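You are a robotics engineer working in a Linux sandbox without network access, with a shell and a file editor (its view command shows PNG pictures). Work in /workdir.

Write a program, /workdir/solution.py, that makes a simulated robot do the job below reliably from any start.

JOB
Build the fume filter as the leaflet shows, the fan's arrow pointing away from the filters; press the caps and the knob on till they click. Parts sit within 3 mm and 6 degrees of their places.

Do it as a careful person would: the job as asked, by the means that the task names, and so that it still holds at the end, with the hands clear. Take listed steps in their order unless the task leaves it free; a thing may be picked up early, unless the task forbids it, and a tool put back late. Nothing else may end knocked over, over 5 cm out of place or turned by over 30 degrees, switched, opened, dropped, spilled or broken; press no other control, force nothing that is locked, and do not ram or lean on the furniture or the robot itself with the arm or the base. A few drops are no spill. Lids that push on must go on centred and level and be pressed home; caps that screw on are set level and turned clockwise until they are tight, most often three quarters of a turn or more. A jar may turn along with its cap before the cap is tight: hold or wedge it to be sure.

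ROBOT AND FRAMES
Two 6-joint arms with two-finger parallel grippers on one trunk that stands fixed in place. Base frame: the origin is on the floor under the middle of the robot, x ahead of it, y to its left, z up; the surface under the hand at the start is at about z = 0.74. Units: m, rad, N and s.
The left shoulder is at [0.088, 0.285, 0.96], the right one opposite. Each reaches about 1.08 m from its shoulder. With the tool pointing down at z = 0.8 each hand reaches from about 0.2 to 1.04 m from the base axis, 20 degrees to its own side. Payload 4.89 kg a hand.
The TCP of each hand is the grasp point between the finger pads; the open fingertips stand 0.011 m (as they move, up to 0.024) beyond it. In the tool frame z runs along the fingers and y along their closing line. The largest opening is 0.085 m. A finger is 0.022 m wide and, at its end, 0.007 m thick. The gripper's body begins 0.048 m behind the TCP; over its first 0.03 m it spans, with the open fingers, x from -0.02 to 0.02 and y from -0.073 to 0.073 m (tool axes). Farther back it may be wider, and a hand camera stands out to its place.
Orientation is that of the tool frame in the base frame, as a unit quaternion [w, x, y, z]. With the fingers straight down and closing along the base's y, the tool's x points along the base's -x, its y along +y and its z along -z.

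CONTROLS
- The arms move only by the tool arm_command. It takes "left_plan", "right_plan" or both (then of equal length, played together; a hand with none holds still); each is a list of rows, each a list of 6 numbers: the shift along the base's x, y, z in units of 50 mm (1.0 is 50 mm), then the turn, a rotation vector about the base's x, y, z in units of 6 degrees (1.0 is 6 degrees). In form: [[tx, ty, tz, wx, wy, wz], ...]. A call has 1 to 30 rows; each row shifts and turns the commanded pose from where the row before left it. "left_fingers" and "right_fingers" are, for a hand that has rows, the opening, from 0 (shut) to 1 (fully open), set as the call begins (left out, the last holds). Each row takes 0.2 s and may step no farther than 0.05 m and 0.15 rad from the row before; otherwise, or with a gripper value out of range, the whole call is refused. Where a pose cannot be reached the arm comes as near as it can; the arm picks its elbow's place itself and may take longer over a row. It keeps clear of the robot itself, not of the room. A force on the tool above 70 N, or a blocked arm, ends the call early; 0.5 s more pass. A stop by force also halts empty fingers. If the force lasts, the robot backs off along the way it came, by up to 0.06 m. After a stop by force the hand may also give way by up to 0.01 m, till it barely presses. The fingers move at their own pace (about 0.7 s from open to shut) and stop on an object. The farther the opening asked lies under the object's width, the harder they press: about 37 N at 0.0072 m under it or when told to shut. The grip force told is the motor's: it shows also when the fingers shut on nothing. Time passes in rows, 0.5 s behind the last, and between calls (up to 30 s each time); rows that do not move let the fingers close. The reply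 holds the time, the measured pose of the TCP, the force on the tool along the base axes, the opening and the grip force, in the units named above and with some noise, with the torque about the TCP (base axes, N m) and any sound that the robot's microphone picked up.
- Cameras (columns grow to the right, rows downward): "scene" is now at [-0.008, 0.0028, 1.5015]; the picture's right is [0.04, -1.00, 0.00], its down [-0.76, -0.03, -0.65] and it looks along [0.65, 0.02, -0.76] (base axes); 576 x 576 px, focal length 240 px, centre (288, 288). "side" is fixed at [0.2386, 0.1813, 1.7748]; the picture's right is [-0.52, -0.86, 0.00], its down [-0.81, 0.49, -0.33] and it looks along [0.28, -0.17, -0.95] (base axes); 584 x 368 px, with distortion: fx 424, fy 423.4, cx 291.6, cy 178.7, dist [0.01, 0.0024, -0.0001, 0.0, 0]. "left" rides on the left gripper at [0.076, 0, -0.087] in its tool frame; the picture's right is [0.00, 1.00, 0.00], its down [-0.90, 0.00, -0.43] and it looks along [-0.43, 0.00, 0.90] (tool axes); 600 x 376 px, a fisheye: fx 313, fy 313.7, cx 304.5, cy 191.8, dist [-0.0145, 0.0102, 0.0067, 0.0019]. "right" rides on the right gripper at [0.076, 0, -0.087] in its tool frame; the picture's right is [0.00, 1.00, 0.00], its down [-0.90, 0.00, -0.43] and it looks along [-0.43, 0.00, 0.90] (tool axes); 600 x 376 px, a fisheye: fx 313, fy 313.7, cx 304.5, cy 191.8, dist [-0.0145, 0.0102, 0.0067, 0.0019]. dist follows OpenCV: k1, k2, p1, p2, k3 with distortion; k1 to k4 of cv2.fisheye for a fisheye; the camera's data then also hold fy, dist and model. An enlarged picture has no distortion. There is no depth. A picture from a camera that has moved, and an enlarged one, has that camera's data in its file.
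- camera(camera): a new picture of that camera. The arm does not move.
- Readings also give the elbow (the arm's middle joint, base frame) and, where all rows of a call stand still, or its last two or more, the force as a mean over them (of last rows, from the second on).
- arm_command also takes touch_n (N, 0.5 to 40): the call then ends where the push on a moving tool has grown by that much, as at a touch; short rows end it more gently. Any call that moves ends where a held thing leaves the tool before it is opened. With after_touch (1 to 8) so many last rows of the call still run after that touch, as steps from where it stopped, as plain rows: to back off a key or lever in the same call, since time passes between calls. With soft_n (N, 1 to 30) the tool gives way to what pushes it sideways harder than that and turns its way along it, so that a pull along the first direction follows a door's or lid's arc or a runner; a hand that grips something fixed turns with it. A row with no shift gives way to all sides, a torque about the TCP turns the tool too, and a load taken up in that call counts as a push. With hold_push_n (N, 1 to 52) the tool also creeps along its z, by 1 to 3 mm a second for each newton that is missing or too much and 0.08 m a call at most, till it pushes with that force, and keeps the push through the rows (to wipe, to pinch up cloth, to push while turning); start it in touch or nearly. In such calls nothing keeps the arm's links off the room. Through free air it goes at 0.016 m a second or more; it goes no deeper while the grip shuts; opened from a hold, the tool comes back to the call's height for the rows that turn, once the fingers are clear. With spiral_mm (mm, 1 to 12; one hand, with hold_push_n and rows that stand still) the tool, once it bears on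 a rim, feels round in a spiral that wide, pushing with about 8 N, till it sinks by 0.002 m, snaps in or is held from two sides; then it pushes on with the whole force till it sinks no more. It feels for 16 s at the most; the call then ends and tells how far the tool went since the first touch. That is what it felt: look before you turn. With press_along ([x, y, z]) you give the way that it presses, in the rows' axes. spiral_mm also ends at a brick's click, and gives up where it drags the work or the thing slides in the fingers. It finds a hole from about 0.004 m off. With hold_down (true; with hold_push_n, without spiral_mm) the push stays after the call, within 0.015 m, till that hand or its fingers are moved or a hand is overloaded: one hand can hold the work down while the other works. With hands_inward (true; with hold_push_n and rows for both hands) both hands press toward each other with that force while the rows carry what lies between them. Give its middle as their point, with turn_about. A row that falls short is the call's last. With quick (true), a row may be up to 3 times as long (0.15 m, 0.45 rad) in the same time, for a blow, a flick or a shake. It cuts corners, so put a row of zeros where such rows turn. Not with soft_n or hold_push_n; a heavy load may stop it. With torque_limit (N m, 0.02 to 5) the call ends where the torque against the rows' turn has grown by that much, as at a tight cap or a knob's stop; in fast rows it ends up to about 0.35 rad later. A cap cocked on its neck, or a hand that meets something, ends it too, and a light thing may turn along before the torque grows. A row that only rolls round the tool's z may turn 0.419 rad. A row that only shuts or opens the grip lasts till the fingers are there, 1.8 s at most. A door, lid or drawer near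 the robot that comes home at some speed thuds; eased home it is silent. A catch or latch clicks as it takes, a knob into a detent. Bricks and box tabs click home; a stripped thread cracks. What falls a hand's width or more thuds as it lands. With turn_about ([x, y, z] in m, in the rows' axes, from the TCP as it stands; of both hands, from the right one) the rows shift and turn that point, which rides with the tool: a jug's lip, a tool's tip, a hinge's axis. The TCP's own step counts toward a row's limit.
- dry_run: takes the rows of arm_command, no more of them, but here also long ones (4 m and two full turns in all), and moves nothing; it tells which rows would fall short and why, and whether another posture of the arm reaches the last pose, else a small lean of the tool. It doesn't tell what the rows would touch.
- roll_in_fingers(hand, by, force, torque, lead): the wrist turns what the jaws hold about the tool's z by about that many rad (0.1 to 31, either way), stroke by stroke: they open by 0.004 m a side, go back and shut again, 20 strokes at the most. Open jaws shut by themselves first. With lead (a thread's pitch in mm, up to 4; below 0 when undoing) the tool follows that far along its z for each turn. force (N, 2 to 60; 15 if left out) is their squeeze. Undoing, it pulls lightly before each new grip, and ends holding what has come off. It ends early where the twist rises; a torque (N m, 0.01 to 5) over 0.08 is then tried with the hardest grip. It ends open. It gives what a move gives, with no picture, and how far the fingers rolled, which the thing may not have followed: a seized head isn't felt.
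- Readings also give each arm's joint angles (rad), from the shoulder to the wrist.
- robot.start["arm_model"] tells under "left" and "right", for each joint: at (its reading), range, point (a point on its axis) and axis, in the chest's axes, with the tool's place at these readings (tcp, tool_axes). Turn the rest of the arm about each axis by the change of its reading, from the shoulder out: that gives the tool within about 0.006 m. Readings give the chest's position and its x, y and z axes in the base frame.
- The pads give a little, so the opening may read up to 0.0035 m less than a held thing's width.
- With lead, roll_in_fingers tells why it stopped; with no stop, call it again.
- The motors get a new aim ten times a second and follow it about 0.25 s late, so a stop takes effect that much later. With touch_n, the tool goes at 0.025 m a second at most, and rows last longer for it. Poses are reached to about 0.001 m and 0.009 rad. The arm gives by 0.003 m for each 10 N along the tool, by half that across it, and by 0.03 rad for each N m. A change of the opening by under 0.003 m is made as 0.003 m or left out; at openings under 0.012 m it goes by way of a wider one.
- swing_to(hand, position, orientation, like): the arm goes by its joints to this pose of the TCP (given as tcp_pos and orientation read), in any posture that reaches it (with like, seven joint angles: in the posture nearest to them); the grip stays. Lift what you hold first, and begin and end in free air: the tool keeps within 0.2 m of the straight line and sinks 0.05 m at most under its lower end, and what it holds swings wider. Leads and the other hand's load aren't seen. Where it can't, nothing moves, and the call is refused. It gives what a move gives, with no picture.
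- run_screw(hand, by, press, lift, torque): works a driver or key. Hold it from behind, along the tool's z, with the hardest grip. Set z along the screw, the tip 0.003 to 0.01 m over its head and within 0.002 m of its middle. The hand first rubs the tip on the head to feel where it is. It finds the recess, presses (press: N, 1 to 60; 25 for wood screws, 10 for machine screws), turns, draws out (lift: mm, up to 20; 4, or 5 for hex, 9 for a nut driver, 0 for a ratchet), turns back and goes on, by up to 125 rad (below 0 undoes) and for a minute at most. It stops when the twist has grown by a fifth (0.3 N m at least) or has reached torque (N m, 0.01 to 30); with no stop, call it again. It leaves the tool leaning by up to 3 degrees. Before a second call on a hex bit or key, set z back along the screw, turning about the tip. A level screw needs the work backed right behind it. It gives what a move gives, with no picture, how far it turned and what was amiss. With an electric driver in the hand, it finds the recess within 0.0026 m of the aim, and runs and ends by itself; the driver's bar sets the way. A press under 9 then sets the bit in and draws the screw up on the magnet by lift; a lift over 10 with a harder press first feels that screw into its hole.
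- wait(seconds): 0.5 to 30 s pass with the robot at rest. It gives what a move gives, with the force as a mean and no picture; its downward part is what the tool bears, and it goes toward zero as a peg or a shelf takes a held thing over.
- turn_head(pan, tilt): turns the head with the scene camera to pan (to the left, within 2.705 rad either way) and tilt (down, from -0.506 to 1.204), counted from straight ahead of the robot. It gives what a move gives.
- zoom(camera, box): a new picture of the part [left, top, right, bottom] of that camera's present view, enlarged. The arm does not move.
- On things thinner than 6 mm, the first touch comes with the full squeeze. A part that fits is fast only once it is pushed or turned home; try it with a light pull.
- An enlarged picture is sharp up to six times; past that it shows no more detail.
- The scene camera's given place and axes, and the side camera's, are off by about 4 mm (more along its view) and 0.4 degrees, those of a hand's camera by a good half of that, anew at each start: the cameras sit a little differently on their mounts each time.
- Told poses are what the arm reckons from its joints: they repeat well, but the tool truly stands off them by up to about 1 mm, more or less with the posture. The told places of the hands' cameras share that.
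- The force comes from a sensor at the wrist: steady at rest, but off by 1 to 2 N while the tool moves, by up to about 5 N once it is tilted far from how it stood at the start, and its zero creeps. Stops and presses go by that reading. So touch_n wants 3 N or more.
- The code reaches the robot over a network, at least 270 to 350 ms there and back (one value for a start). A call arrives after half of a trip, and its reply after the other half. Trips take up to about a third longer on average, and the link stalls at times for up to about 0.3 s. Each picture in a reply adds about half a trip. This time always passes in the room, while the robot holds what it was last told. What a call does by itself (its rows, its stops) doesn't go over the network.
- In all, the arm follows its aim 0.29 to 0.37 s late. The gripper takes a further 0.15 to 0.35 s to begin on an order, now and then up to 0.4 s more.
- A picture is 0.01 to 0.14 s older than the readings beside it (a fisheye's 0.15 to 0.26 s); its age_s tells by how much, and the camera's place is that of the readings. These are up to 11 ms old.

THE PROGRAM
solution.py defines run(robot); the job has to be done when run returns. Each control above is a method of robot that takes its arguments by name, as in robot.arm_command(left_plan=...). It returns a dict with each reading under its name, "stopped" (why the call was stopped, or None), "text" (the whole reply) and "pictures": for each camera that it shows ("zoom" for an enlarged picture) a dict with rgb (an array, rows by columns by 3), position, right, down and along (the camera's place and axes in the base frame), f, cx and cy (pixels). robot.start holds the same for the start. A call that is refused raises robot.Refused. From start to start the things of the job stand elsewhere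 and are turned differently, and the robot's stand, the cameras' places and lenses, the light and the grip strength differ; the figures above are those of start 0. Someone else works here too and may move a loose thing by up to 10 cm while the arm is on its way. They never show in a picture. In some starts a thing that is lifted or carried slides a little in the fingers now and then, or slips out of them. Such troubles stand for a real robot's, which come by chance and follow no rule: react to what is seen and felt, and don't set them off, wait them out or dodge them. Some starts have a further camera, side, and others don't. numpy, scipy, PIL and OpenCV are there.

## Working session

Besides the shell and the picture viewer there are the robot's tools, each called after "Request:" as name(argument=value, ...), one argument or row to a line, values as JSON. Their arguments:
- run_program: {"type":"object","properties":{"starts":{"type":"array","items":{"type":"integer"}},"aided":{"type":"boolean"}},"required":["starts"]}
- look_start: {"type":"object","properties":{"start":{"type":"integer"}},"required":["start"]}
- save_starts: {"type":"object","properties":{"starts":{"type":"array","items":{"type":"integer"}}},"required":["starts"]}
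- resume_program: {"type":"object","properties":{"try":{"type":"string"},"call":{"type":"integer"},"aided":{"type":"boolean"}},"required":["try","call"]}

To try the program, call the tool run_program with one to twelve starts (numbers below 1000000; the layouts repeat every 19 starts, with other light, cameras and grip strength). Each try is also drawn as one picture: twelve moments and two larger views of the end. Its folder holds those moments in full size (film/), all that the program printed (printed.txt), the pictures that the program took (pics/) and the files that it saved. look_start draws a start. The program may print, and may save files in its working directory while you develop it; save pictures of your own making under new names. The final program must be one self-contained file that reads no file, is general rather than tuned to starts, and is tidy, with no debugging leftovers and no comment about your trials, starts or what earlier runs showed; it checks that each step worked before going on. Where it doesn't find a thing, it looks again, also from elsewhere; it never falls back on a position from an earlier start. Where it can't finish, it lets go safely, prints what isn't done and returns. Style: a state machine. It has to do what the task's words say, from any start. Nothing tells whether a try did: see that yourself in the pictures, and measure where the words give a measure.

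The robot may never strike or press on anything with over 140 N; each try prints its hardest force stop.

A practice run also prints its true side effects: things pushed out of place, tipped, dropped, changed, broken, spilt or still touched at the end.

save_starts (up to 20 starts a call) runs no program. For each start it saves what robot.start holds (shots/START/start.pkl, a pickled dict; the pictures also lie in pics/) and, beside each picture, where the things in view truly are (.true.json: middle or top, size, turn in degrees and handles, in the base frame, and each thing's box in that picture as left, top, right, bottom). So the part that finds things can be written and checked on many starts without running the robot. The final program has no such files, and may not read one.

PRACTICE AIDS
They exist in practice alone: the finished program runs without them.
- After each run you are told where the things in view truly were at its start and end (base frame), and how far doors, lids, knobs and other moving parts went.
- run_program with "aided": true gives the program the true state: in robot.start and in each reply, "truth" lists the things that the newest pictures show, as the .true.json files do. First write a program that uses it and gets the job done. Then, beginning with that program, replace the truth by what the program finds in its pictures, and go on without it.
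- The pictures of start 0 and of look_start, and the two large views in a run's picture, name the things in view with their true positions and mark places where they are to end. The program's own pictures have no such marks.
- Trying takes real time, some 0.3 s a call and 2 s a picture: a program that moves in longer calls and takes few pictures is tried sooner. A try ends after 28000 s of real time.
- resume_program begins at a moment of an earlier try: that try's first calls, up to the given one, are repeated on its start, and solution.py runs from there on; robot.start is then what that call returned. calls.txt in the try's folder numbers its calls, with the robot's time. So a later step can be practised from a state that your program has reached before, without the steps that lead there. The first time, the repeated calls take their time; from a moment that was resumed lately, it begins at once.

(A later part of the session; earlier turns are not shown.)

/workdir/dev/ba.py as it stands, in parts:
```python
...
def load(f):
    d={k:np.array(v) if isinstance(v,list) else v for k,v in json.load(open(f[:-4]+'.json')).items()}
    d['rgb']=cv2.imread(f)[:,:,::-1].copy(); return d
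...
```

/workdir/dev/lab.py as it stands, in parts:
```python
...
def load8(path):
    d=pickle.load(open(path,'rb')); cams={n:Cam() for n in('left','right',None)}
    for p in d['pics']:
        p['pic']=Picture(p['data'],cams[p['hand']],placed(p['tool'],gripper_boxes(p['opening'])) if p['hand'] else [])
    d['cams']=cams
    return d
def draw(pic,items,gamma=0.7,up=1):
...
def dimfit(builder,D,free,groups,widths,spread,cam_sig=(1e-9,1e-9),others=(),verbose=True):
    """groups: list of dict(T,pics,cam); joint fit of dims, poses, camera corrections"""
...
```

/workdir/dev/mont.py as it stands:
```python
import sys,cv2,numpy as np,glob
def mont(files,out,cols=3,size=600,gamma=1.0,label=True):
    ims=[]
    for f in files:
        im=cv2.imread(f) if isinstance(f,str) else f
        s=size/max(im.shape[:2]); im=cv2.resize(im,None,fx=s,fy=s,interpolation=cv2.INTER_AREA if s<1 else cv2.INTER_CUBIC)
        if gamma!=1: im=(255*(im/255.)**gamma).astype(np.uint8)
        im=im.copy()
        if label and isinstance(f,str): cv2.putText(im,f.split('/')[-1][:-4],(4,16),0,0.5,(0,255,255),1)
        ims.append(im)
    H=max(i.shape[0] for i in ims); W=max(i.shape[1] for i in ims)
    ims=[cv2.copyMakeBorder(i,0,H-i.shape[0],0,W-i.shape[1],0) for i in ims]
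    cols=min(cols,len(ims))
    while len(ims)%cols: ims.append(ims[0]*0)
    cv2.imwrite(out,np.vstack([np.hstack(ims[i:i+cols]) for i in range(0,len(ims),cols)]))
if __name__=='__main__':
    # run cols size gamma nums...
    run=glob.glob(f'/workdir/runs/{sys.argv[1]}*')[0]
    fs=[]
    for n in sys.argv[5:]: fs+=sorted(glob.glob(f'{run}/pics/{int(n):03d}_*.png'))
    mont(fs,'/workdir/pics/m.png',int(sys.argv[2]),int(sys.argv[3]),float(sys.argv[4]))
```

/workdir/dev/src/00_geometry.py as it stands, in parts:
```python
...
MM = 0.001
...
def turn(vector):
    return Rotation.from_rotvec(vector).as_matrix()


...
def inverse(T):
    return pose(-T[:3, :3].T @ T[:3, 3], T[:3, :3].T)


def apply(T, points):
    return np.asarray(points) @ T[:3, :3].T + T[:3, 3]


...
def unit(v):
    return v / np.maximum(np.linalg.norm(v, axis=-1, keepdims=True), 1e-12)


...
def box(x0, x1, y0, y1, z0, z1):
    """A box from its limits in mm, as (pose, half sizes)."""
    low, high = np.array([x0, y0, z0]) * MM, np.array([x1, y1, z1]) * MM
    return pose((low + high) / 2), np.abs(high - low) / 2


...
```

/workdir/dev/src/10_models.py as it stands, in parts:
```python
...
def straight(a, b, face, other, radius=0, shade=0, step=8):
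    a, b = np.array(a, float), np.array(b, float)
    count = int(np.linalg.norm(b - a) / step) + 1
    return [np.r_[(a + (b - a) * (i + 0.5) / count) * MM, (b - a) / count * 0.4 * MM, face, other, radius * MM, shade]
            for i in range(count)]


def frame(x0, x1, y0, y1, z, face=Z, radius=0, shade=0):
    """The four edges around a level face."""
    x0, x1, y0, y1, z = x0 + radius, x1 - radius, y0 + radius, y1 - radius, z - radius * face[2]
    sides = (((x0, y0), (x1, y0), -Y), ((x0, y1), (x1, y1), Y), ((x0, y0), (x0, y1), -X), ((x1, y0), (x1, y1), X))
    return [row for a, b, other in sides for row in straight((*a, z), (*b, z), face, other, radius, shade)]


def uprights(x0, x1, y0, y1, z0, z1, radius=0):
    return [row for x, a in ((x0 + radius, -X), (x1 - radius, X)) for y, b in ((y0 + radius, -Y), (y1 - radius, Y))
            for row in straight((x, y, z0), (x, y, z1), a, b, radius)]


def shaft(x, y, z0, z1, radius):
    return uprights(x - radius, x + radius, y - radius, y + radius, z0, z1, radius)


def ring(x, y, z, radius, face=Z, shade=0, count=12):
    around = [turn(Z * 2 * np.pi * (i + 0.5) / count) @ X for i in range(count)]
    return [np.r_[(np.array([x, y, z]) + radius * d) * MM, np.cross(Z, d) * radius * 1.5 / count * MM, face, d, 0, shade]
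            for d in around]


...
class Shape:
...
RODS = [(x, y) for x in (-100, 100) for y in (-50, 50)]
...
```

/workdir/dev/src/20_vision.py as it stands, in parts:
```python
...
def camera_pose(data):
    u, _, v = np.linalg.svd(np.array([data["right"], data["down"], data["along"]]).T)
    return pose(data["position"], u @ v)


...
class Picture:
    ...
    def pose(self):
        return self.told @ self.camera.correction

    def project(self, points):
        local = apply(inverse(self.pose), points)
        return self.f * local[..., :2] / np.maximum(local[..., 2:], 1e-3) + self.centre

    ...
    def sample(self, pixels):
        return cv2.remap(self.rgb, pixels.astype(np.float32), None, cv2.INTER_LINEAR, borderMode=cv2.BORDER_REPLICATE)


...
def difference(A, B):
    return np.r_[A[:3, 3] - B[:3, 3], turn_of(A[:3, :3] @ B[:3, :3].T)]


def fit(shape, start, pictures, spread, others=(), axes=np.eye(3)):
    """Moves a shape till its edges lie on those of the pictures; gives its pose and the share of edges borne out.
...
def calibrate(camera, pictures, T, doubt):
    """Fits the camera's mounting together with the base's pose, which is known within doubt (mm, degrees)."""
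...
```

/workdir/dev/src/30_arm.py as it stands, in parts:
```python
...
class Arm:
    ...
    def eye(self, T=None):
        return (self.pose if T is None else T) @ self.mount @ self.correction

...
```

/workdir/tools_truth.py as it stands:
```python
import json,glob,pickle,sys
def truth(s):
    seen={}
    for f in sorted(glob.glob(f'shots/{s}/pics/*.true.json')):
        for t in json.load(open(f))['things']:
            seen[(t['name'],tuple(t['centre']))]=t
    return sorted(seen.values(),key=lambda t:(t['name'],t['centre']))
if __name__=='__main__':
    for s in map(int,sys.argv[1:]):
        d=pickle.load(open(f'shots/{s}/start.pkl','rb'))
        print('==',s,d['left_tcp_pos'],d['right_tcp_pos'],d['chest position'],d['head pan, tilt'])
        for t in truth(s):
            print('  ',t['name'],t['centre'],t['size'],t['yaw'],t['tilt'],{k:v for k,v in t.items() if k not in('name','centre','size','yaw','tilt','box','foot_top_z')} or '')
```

View /workdir/pics/m.png

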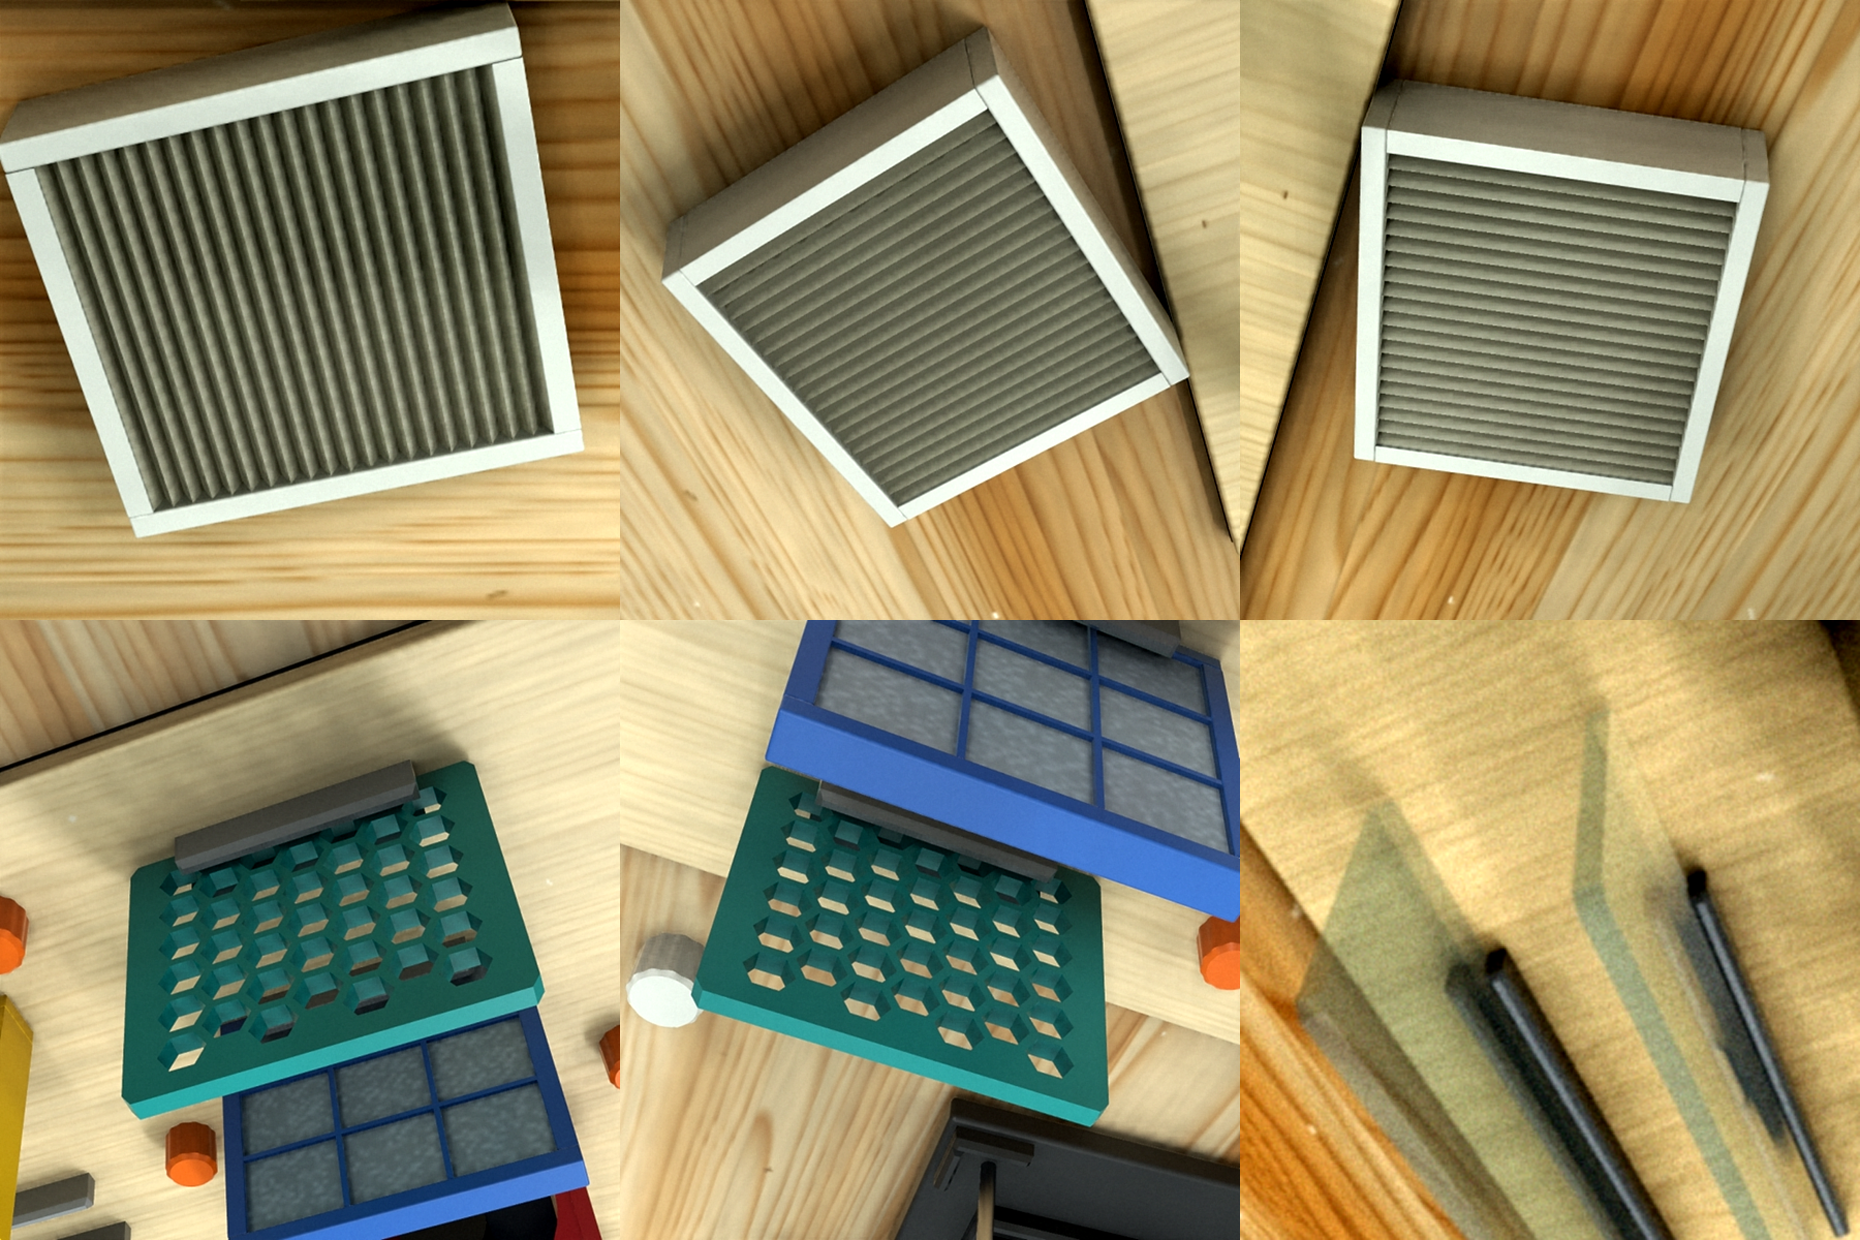

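```bash
cd /workdir/dev; cat > partfit.py <<'E'
from lab import *
def G(D): return type('G',(),D)
def post(D):
    g=G(D); e=[]; h=41
    for k in range(4):
        R=turn(k*np.pi/2*Z); r=lambda *v:R@np.array(v,float)
        for s in(-1,1):
            for z,f in((h,Z),(-h,-Z)): e+=straight(r(g.w,s*(g.m+.6),z),r(g.w,s*9,z),f,r(1,0,0),step=3.5)
            e+=straight(r(g.w-.2,s*g.m,h),r(8.3,s*g.m,h),Z,r(0,-s,0))
            e+=straight(r(g.w,s*g.m,-h),r(g.w,s*g.m,h),r(1,0,0),r(0,-s,0),step=12)
        e+=straight(r(g.c,-2.5,h),r(g.c,2.5,h),Z,r(1,0,0),step=3)
    e+=uprights(-g.w,g.w,-g.w,g.w,-h,h,g.r)+ring(0,0,h,g.b,shade=1,count=8)
    return Shape('post',(20,20,82),'metal',[box(-9.6,9.6,-9.6,9.6,-h,h)],e)
def button(D):
    g=G(D); h=g.h/2
    e=ring(0,0,h,g.top,count=16)+ring(0,0,h-g.ch,g.r,count=24)+ring(0,0,-h,g.r,-Z,count=24)+shaft(0,0,-h,h-g.ch,g.r)
    b=[(pose(R=turn(a*Z))@B,s) for a in(0,np.pi/4) for B,s in[box(-g.r*.68,g.r*.68,-g.r*.68,g.r*.68,-h,h)]]
    return Shape('cap',(2*g.r,2*g.r,g.h),'orange',b,e)
def lid(D):
    g=G(D); t=-14+g.t
    e=frame(-g.x,g.x,-g.y,g.y,t)+frame(-g.x,g.x,-g.y,g.y,-14,-Z)+frame(-g.hx,g.hx,-g.hy,g.hy,g.hz,Z,g.hr)
    for x,y in RODS: e+=ring(x,y,t,g.b,count=8)
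    return Shape('lid',(224,124,28),'teal',[box(-112,112,-62,62,-14,t),box(-g.hx+.5,g.hx-.5,-g.hy+.5,g.hy-.5,t,g.hz-.5)],e)
def slab(D):
    g=G(D); x,y,z,c=g.x,g.y,g.z,g.c
    e=[]
    for s,t in itertools.product((-1,1),repeat=2):
        e+=straight((s*x,c-y,t*z),(s*x,y-c,t*z),t*Z,s*X)+straight((s*x,t*y,c-z),(s*x,t*y,z-c),t*Y,s*X)
        e+=straight((-x,s*(y-c),t*z),(x,s*(y-c),t*z),t*Z,unit(s*Y+t*Z*(c>0)),step=4)
        if c: e+=straight((-x,s*y,t*(z-c)),(x,s*y,t*(z-c)),s*Y,unit(s*Y+t*Z),step=4)
    return Shape('slab',(2*x,2*y,2*z),'teal',[box(-x,x,c-y,y-c,-z,z),box(-x,x,-y,y,c-z,z-c)],e)
def shaft_(D):
    g=G(D)
    e=frame(-5,95,-108,-72,20.3,shade=-1)+shaft(g.x,g.y,24,g.z-1.5,g.r)+ring(g.x,g.y,g.z,g.t,count=12)+ring(g.x,g.y,g.cz,g.cr)
    return Shape('shaft',(1,1,1),'',[box(g.x-2,g.x+2,g.y-2,g.y+2,20,g.z-.3)],e)
d=load8('/workdir/runs/009_start0/data.pkl')
Bs={}
for h in('left','right'):
    Bs[h],n=calibrate(d['cams'][h],[p['pic'] for p in d['pics'] if p['hand']==h and p['tag']=='roll'],d['B'],(20,20,.01,.01,.01,5))
def pics(tag): return [p['pic'] for p in d['pics'] if p['tag']==tag]
def truthT(t,R=np.eye(3)): return pose(t['centre'],turn(np.radians(t['yaw'])*Z)@R)
def first(name): return [t for t in d['truth'] if t['name']==name][0]
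if __name__=='__main__':
  ims=[]
  for tag,b,D,free,T in(
    ('slotted post',post,dict(w=10,m=3,c=5,r=.5,b=2.8),'w m c b',None),
    ('rod cap',button,dict(h=14,top=7,ch=1.2,r=7.9),'h top ch r',None),
    ('knob',button,dict(h=18,top=10,ch=1.2,r=11),'h top ch r',pose([.451,.159,.749])),
    ('filter lid',lid,dict(x=112,y=62,t=4,hx=30,hy=6,hz=14,hr=.7,b=3.3),'x y t hx hy hz b',None),
    ('end grille',slab,dict(x=2.5,y=44,z=40.5,c=2),'x y z c',None),
    ('side window',slab,dict(x=2.5,y=94,z=40.5,c=2),'x y z c',None),
    ('shaft',shaft_,dict(x=74,y=-92,z=31.5,r=3,t=2,cz=21.5,cr=6),'x y z r t cz cr',Bs['right'])):
    T=truthT(first(tag)) if T is None else T
    P=pics(tag); sp=(2,2,1,.2,.2,2) if tag!='shaft' else (.5,.5,.1,.01,.01,.2)
    T1,sup=fit(b(D),T,P,sp)
    g=dict(T=T1,pics=P,cam=P[0].camera)
    print(tag,round(sup,2),end=' ')
    dimfit(b,D,free.split(),[g],[1.2,1.2,1,1,.7,.7,.5,.4,.3,.3,.3],np.r_[np.array(sp[:3])*MM,np.radians(sp[3:])])
    print('    ',difference(g['T'],T)*[1e3,1e3,1e3,57,57,57],g['T'][2,3]*1e3)
    ims.append(draw(P[1],[(b(D),g['T'])],1))
    if tag=='slotted post': ims.append(draw(P[0],[(b(D),g['T'])],1))
  mont(ims,'/workdir/pics/m.png',4,500)
E
./py partfit.py
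```

```text
slotted post 0.81 w=10.00(0.03) m=3.07(0.05) c=5.03(0.09) b=2.84(0.08) | median px 0.52
     [ 0.24  0.31 -0.34  0.06  0.07 -0.23] 789.6630876183552
rod cap 0.67 h=14.39(0.23) top=6.63(0.06) ch=1.81(0.17) r=7.86(0.04) | median px 0.81
     [-1.4  -0.98 -0.09  0.03  0.03  0.39] 755.914283031845
knob 0.48 h=17.46(0.26) top=9.54(0.06) ch=1.67(0.17) r=10.74(0.04) | median px 0.75
     [ 5.18 -4.38 -1.04 -0.06  0.05 -0.21] 747.9567557155704
filter lid 0.83 x=112.01(0.05) y=62.03(0.05) t=4.72(0.37) hx=30.59(0.68) hy=7.01(0.23) hz=12.04(0.69) b=3.39(0.06) | median px 0.12
     [ 0.33  0.35  1.06 -0.09  0.03 -0.36] 764.0607147837305
end grille 0.76 x=2.53(0.04) y=44.15(0.06) z=40.99(0.11) c=2.00(0.15) | median px 0.36
     [-1.14 -1.23 -0.23  0.23  0.    0.54] 788.7733650632811
side window 0.73 x=2.54(0.04) y=94.16(0.09) z=40.67(0.23) c=2.40(0.25) | median px 0.16
     [ 0.46  0.06  0.1  -0.04  0.04 -0.38] 789.096141235224
shaft 0.66 x=73.96(0.12) y=-91.91(0.10) z=31.22(0.18) r=3.05(0.15) t=2.38(0.07) cz=21.99(0.24) cr=5.92(0.09) | median px 0.86
     [ 0.11 -0.05 -0.18  0.   -0.   -0.13] 739.8183293148319
```

View /workdir/pics/m.png

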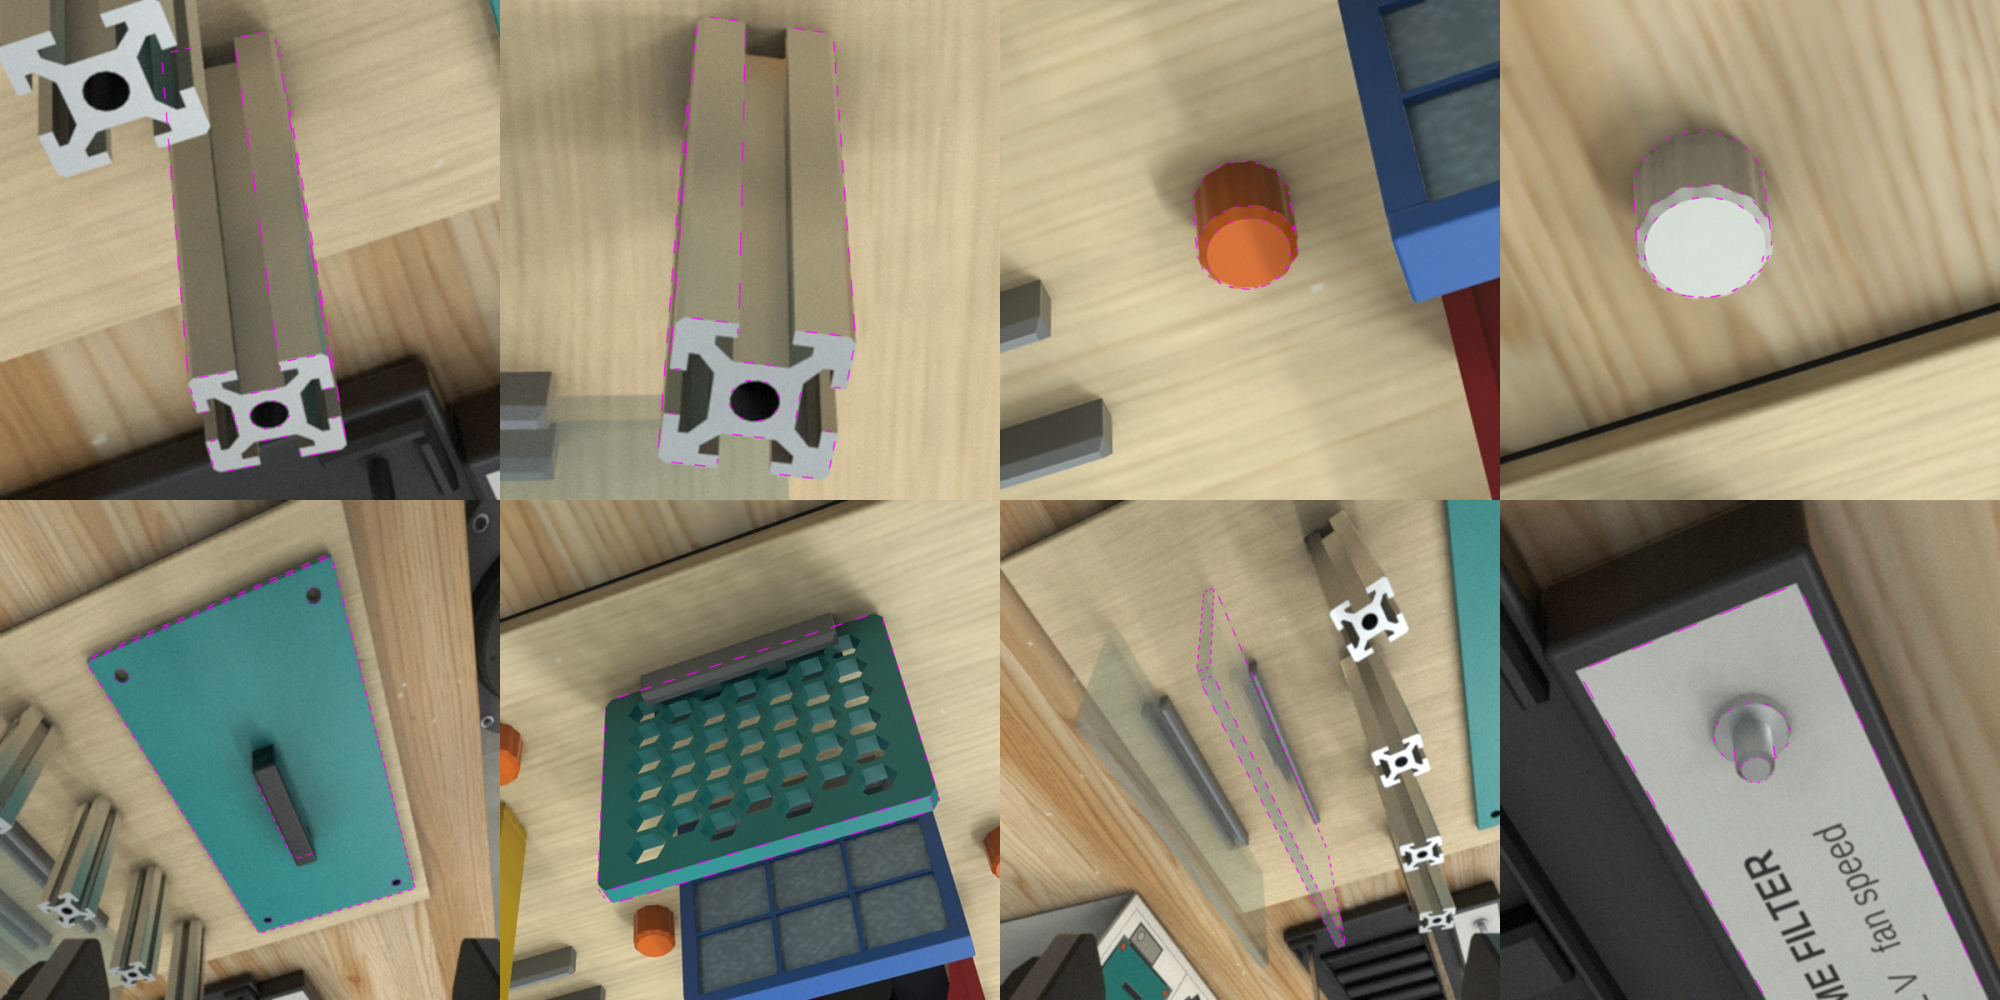

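```bash
cd /workdir/dev; cat > /tmp/a.py <<'E'
from partfit import *
D=dict(x=112,y=62,t=6,hx=35,hy=7,hz=14,hr=.7,b=3.4)
T=truthT(first('filter lid')); P=pics('filter lid'); T,_=fit(lid(D),T,P,(2,2,1,.2,.2,2))
g=dict(T=T,pics=P,cam=P[0].camera)
dimfit(lid,D,'t hx hy hz b'.split(),[g],[1.2,1.2,1,1,.7,.7,.5,.4,.3,.3,.3],np.r_[np.array([2,2,.3])*MM,np.radians([.2,.2,2])]); print(g['T'][2,3])
sys.path.insert(0,'/workdir'); os.chdir('/workdir')
from tools_truth import truth
S={}
def proj(p,pts):
    C=camera_pose(p); l=apply(inverse(C),pts)
    if p.get('model','').startswith('fish'):
        r=np.hypot(l[:,0],l[:,1]); th=np.arctan2(r,l[:,2]); return l[:,:2]*(p['f']*th/r)[:,None]+[p['cx'],p['cy']]
    return p['f']*l[:,:2]/l[:,2:]+[p['cx'],p['cy']]
for s in range(19):
    st=pickle.load(open(f'shots/{s}/start.pkl','rb'))
    for cam,p in st['pictures'].items():
        tj=json.load(open(f'shots/{s}/pics/000_{cam}.true.json'))['things']
        im=p['rgb'].astype(float)
        for t in tj:
            c=np.array(t['centre']); n=t['name']
            if t['tilt']>3 or n in('slotted post','side window','end grille'): continue
            a=np.radians(t['yaw']); R=turn(a*Z)
            pts={'filter lid':[[.06,.03,-.008],[-.06,-.03,-.008],[.06,-.03,-.008]],'filter base':[[0,.022,-.04],[.03,.022,-.04],[-.03,.022,-.04]],'rod cap':[[0,0,.005]]*3}.get(n,[[0,y,.039] for y in(-.025,.02,.03)])
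            L=[(n,np.array(pts))]
            if n=='filter base': L+=[('label',np.array([[.055,-.06,-.034],[.055,-.075,-.034],[.05,-.068,-.034]])),('wood',np.array([[x,y,-.054] for x in(-.1,-.07,-.04) for y in(-.07,-.09)]))]
            for nn,pts in L:
                px=proj(p,c+pts@R.T).astype(int)
                if (px<0).any() or (px>=im.shape[1::-1]).any(): continue
                S.setdefault(nn,[]).append(np.median(im[px[:,1],px[:,0]],0))
for n,v in S.items():
    v=np.array(v)+10; f=np.c_[np.log(v[:,0]/v[:,1]),np.log(v[:,1]/v[:,2]),v.max(1)-10]
    print(f'{n:16s}',len(v),*[np.percentile(f[:,k],[10,25,50,75,90]) for k in range(3)])
E
./py /tmp/a.py
```

```text
t=5.69(0.24) hx=37.96(0.25) hy=7.01(0.17) hz=12.96(0.46) b=3.40(0.06) | median px 0.12
0.7631114055686098
filter base      76 [-0.07 -0.04 -0.02  0.    0.03] [-0.05 -0.04 -0.02  0.    0.02] [33.5  40.75 47.   54.   64.5 ]
label            76 [-0.06 -0.03 -0.01  0.01  0.02] [-0.01  0.01  0.03  0.04  0.05] [174.   184.   199.5  209.25 225.  ]
wood             76 [0.09 0.11 0.14 0.16 0.21] [0.18 0.2  0.22 0.25 0.31] [156.25 166.25 177.5  192.75 202.  ]
dust screen      74 [-0.39 -0.36 -0.31 -0.19 -0.05] [-0.46 -0.43 -0.4  -0.31 -0.14] [135.6  153.5  167.5  181.75 194.4 ]
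carbon cassette  136 [0.09 0.13 0.15 0.17 0.19] [0.59 0.81 1.02 1.13 1.21] [186.5  206.75 223.   234.25 248.  ]
filter fan       70 [0.79 0.87 0.95 1.02 1.07] [-0.16 -0.14 -0.09 -0.07 -0.05] [171.9  183.25 196.   212.   221.1 ]
filter lid       60 [-0.99 -0.95 -0.9  -0.86 -0.78] [-0.02 -0.01  0.    0.02  0.03] [115.   120.   126.5  141.25 152.1 ]
rod cap          73 [0.09 0.32 0.46 0.54 0.61] [0.03 0.28 0.39 0.48 0.58] [104.  161.  189.  219.  241.4]
pleated filter   49 [-0.02 -0.01  0.    0.01  0.02] [-0.    0.01  0.02  0.04  0.05] [207.8 224.  234.  249.  255. ]
```

```bash
cd /workdir/dev; cat > /tmp/a.py <<'E'
from partfit import *
def rect(pic,T,r=22,k=10):
    g=np.mgrid[r:-r:-1/k,-r:r:1/k]; pts=np.stack([g[1],g[0],0*g[0]],-1)*MM
    im=pic.sample(pic.project(apply(T,pts))).astype(np.uint8)[...,::-1].copy()
    for i in range(0,2*r*k,5*k): 
        j=i+(r%5)*k; cv2.line(im,(j,0),(j,2*r*k),(0,0,0),1); cv2.line(im,(0,j),(2*r*k,j),(0,0,0),1)
    return im
T=truthT(first('filter fan')); P=pics('filter fan'); S=slab(dict(x=12.5,y=43,z=40,c=0))
T,s=fit(S,T,P,(2,2,1,.2,.2,2)); print(s,T[2,3])
ims=[rect(P[0],T@pose([0,0,.0403]),20)]
T=truthT(first('slotted post')); P=pics('slotted post'); T,s=fit(post(dict(w=10,m=3.1,c=5,r=.5,b=2.85)),T,P,(2,2,1,.2,.2,2))
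ims.append(rect(P[0],T@pose([0,0,.041]),10,20))
for s in (0,1,6):
    e=load8(f'/workdir/runs/008_start{s}/data.pkl'); 
    ims.append(e['pics'][0]['data']['rgb'][...,::-1].copy())
mont(ims,'/workdir/pics/m.png',3,576)
E
./py /tmp/a.py
```

```text
0.7737034069424636 0.7885329566541653
```

View /workdir/pics/m.png

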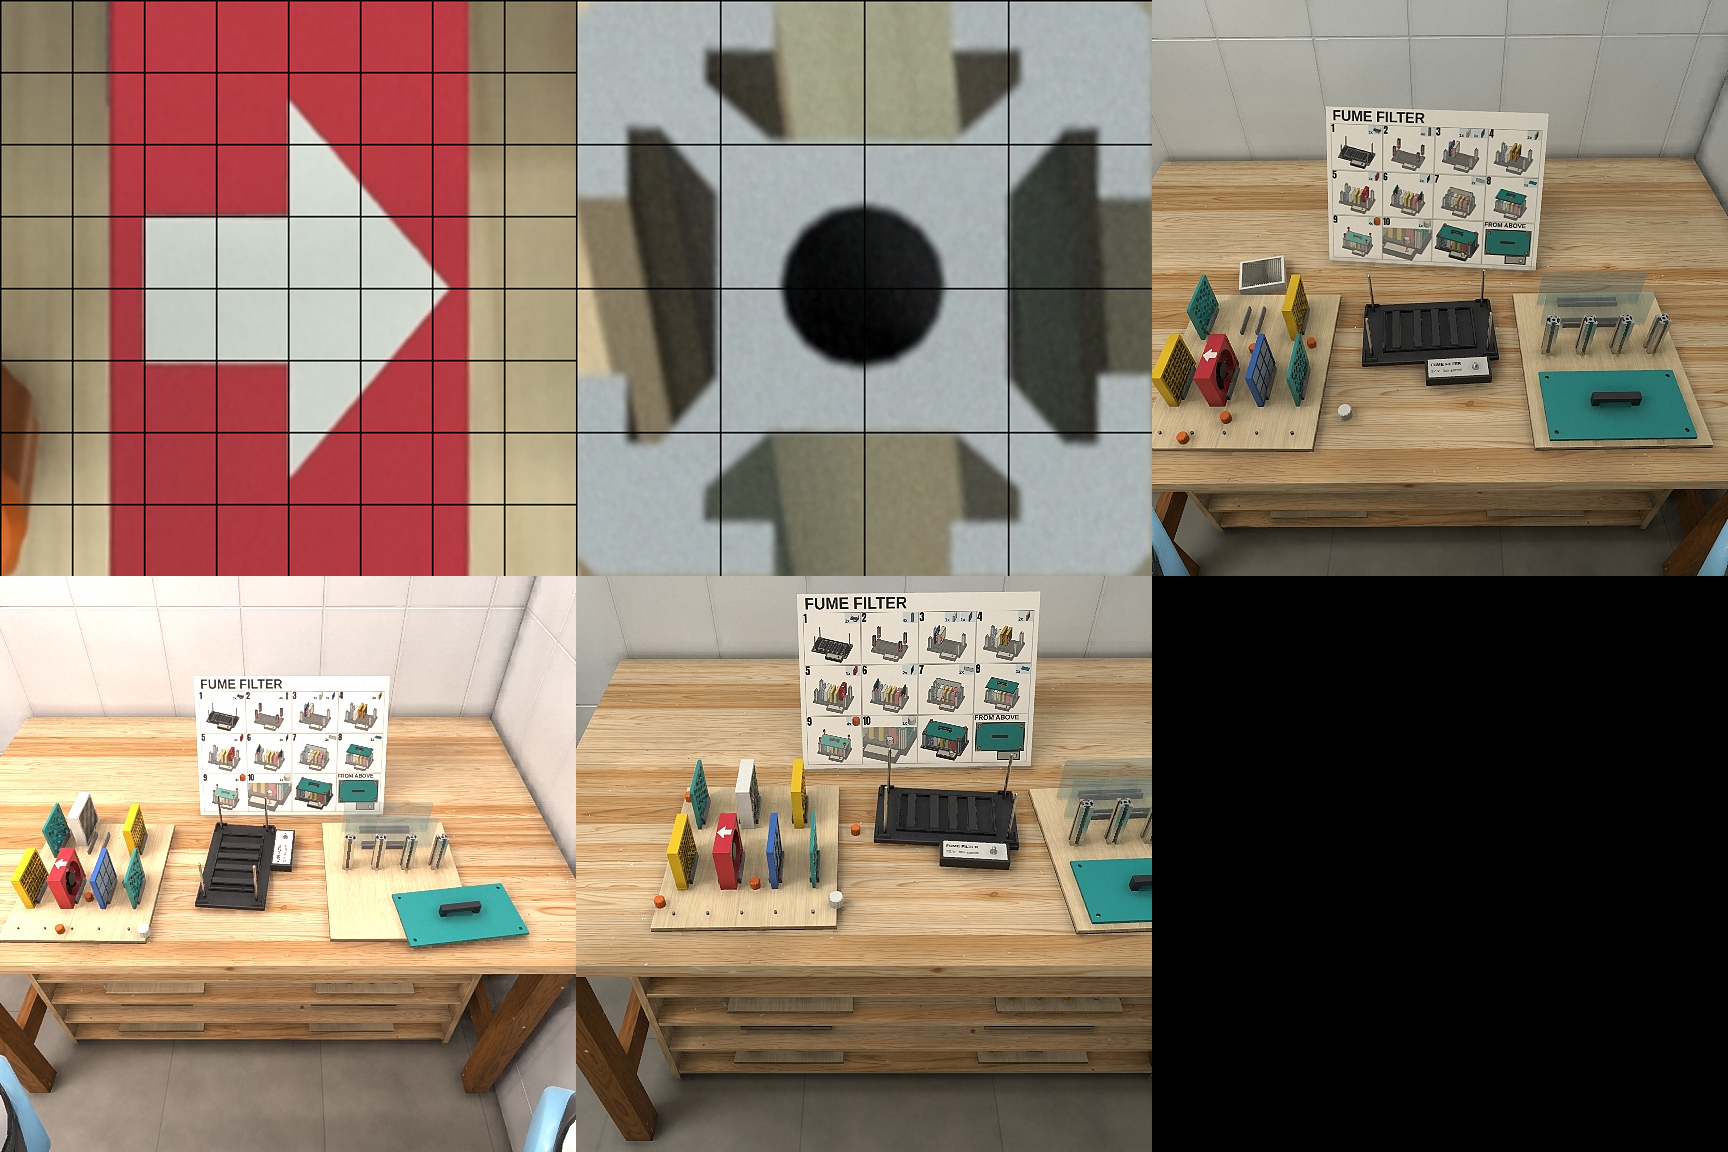

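```bash
cd /workdir/dev; cat > /tmp/a.py <<'E'
from lab import *
from scipy.optimize import least_squares
C={0:[(174,106),(396,113),(383,270),(178,263)],1:[(194,100),(389,101),(383,239),(200,239)],6:[(221,18),(464,16),(455,190),(229,193)]}
for s,c in C.items():
    d=load8(f'/workdir/runs/008_start{s}/data.pkl'); p=d['pics'][0]['pic']
    def pts(q):
        x,y,a,l,w,h=q; T=pose([x,y,.74],turn(a*Z)@turn(l*Y))
        return apply(T,[[0,w/2,h],[0,-w/2,h],[0,-w/2,0],[0,w/2,0]])
    r=least_squares(lambda q:(p.project(pts(q))-np.array(c)).ravel(),[.8,0,0,.3,.4,.3])
    print(s,r.x*[1e3,1e3,57.3,57.3,1e3,1e3],np.abs(r.fun).max(),d['B'][:3,3]*1e3)
E
./py /tmp/a.py; cd ..; python3 - <<'E'
from tools_truth import truth
for s in range(19):
    T=truth(s); g=lambda n:[t for t in T if t['name']==n]
    b=g('filter base')[0]; f=lambda t:f"{t['centre'][0]:.2f},{t['centre'][1]:.2f},{t['yaw']:.0f}"+(f",T{t['tilt']}" if t['tilt'] else '')
    print(s,'B',f(b),'| pl',f(g('pleated filter')[0]),'| lid',f(g('filter lid')[0]),'| win',f(g('side window')[-1]),'| gr',f(g('end grille')[-1]),'| fan',f(g('filter fan')[0]))
E
```

```text
0 [798.6   15.73  -3.24  30.04 421.89 306.52] 0.5388486973823774 [622.97  24.15 740.  ]
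1 [897.94  -9.43  -0.13  32.01 424.66 303.49] 0.4280064171292679 [737.53 100.95 740.  ]
6 [987.7  -99.23   1.58  30.32 421.52 302.34] 0.7989247620912465 [ 845.95 -133.53  740.  ]
0 B 0.60,0.02,-87 | pl 0.77,0.35,23,T90 | lid 0.47,-0.27,-89 | win 0.69,-0.27,1 | gr 0.65,0.42,-91 | fan 0.51,0.36,89
1 B 0.74,0.08,-4 | pl 0.83,0.44,-91 | lid 0.60,-0.32,98 | win 0.84,-0.21,0 | gr 0.79,0.48,-91 | fan 0.66,0.42,89
2 B 0.75,-0.01,-88 | pl 0.78,0.33,111 | lid 0.64,-0.31,-94 | win 0.85,-0.32,-4 | gr 0.80,0.37,-90 | fan 0.66,0.30,90
3 B 0.81,0.04,-82 | pl 0.84,0.34,-90 | lid 0.68,-0.27,-86 | win 0.90,-0.25,4 | gr 0.84,0.42,-90 | fan 0.71,0.35,90
4 B 0.70,0.03,-86 | pl 0.67,0.38,86 | lid 0.52,-0.28,-91 | win 0.74,-0.28,-1 | gr 0.69,0.42,-90 | fan 0.56,0.35,90
5 B 0.75,-0.00,-171 | pl 0.87,0.30,71,T12 | lid 0.64,-0.38,-90 | win 0.85,-0.32,1 | gr 0.80,0.37,-90 | fan 0.66,0.30,90
6 B 0.82,-0.13,-94 | pl 0.86,0.20,-89 | lid 0.68,-0.43,-87 | win 0.90,-0.42,3 | gr 0.85,0.28,-89 | fan 0.72,0.21,91
7 B 0.81,-0.02,-88 | pl 0.97,0.35,85,T90 | lid 0.69,-0.31,-95 | win 0.91,-0.32,-5 | gr 0.85,0.37,-93 | fan 0.71,0.31,87
8 B 0.68,0.01,-94 | pl 0.81,0.34,-41 | lid 0.56,-0.35,73 | win 0.80,-0.28,-3 | gr 0.74,0.44,-86 | fan 0.52,0.36,-37
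9 B 0.63,-0.07,-90 | pl 0.70,0.25,-91 | lid 0.53,-0.35,-94 | win 0.74,-0.37,-4 | gr 0.70,0.33,-91 | fan 0.57,0.27,89
10 B 0.68,0.05,-89 | pl 0.83,0.37,-109,T9 | lid 0.58,-0.28,-89 | win 0.80,-0.28,1 | gr 0.74,0.42,-90 | fan 0.61,0.35,90
11 B 0.63,0.03,85 | pl 0.76,0.36,-116 | lid 0.54,-0.27,-91 | win 0.75,-0.27,-1 | gr 0.69,0.42,-90 | fan 0.56,0.35,90
12 B 0.63,0.05,-90 | pl 0.45,0.36,-2 | lid 0.51,-0.37,105 | win 0.73,-0.26,0 | gr 0.69,0.42,-90 | fan 0.56,0.35,90
13 B 0.68,-0.04,-93 | pl 0.76,0.33,88 | lid 0.49,-0.34,103 | win 0.74,-0.32,0 | gr 0.69,0.37,-90 | fan 0.56,0.30,90
14 B 0.77,-0.07,97 | pl 0.80,0.24,-90 | lid 0.63,-0.37,-95 | win 0.85,-0.39,-5 | gr 0.80,0.32,-90 | fan 0.66,0.26,90
15 B 0.70,0.10,-97 | pl 0.69,0.39,-90 | lid 0.52,-0.30,-104 | win 0.75,-0.23,-2 | gr 0.69,0.47,-90 | fan 0.56,0.41,90
16 B 0.70,0.01,7 | pl 0.83,0.36,59,T12 | lid 0.59,-0.28,-83 | win 0.81,-0.25,7 | gr 0.74,0.42,-90 | fan 0.61,0.35,90
17 B 0.73,0.05,-21 | pl 0.92,0.45,-54,T90 | lid 0.62,-0.32,-108 | win 0.85,-0.25,-1 | gr 0.80,0.42,-90 | fan 0.66,0.35,90
18 B 0.79,0.10,-88 | pl 0.81,0.42,-62 | lid 0.67,-0.27,-112 | win 0.91,-0.23,-7 | gr 0.84,0.47,-90 | fan 0.71,0.41,90
```

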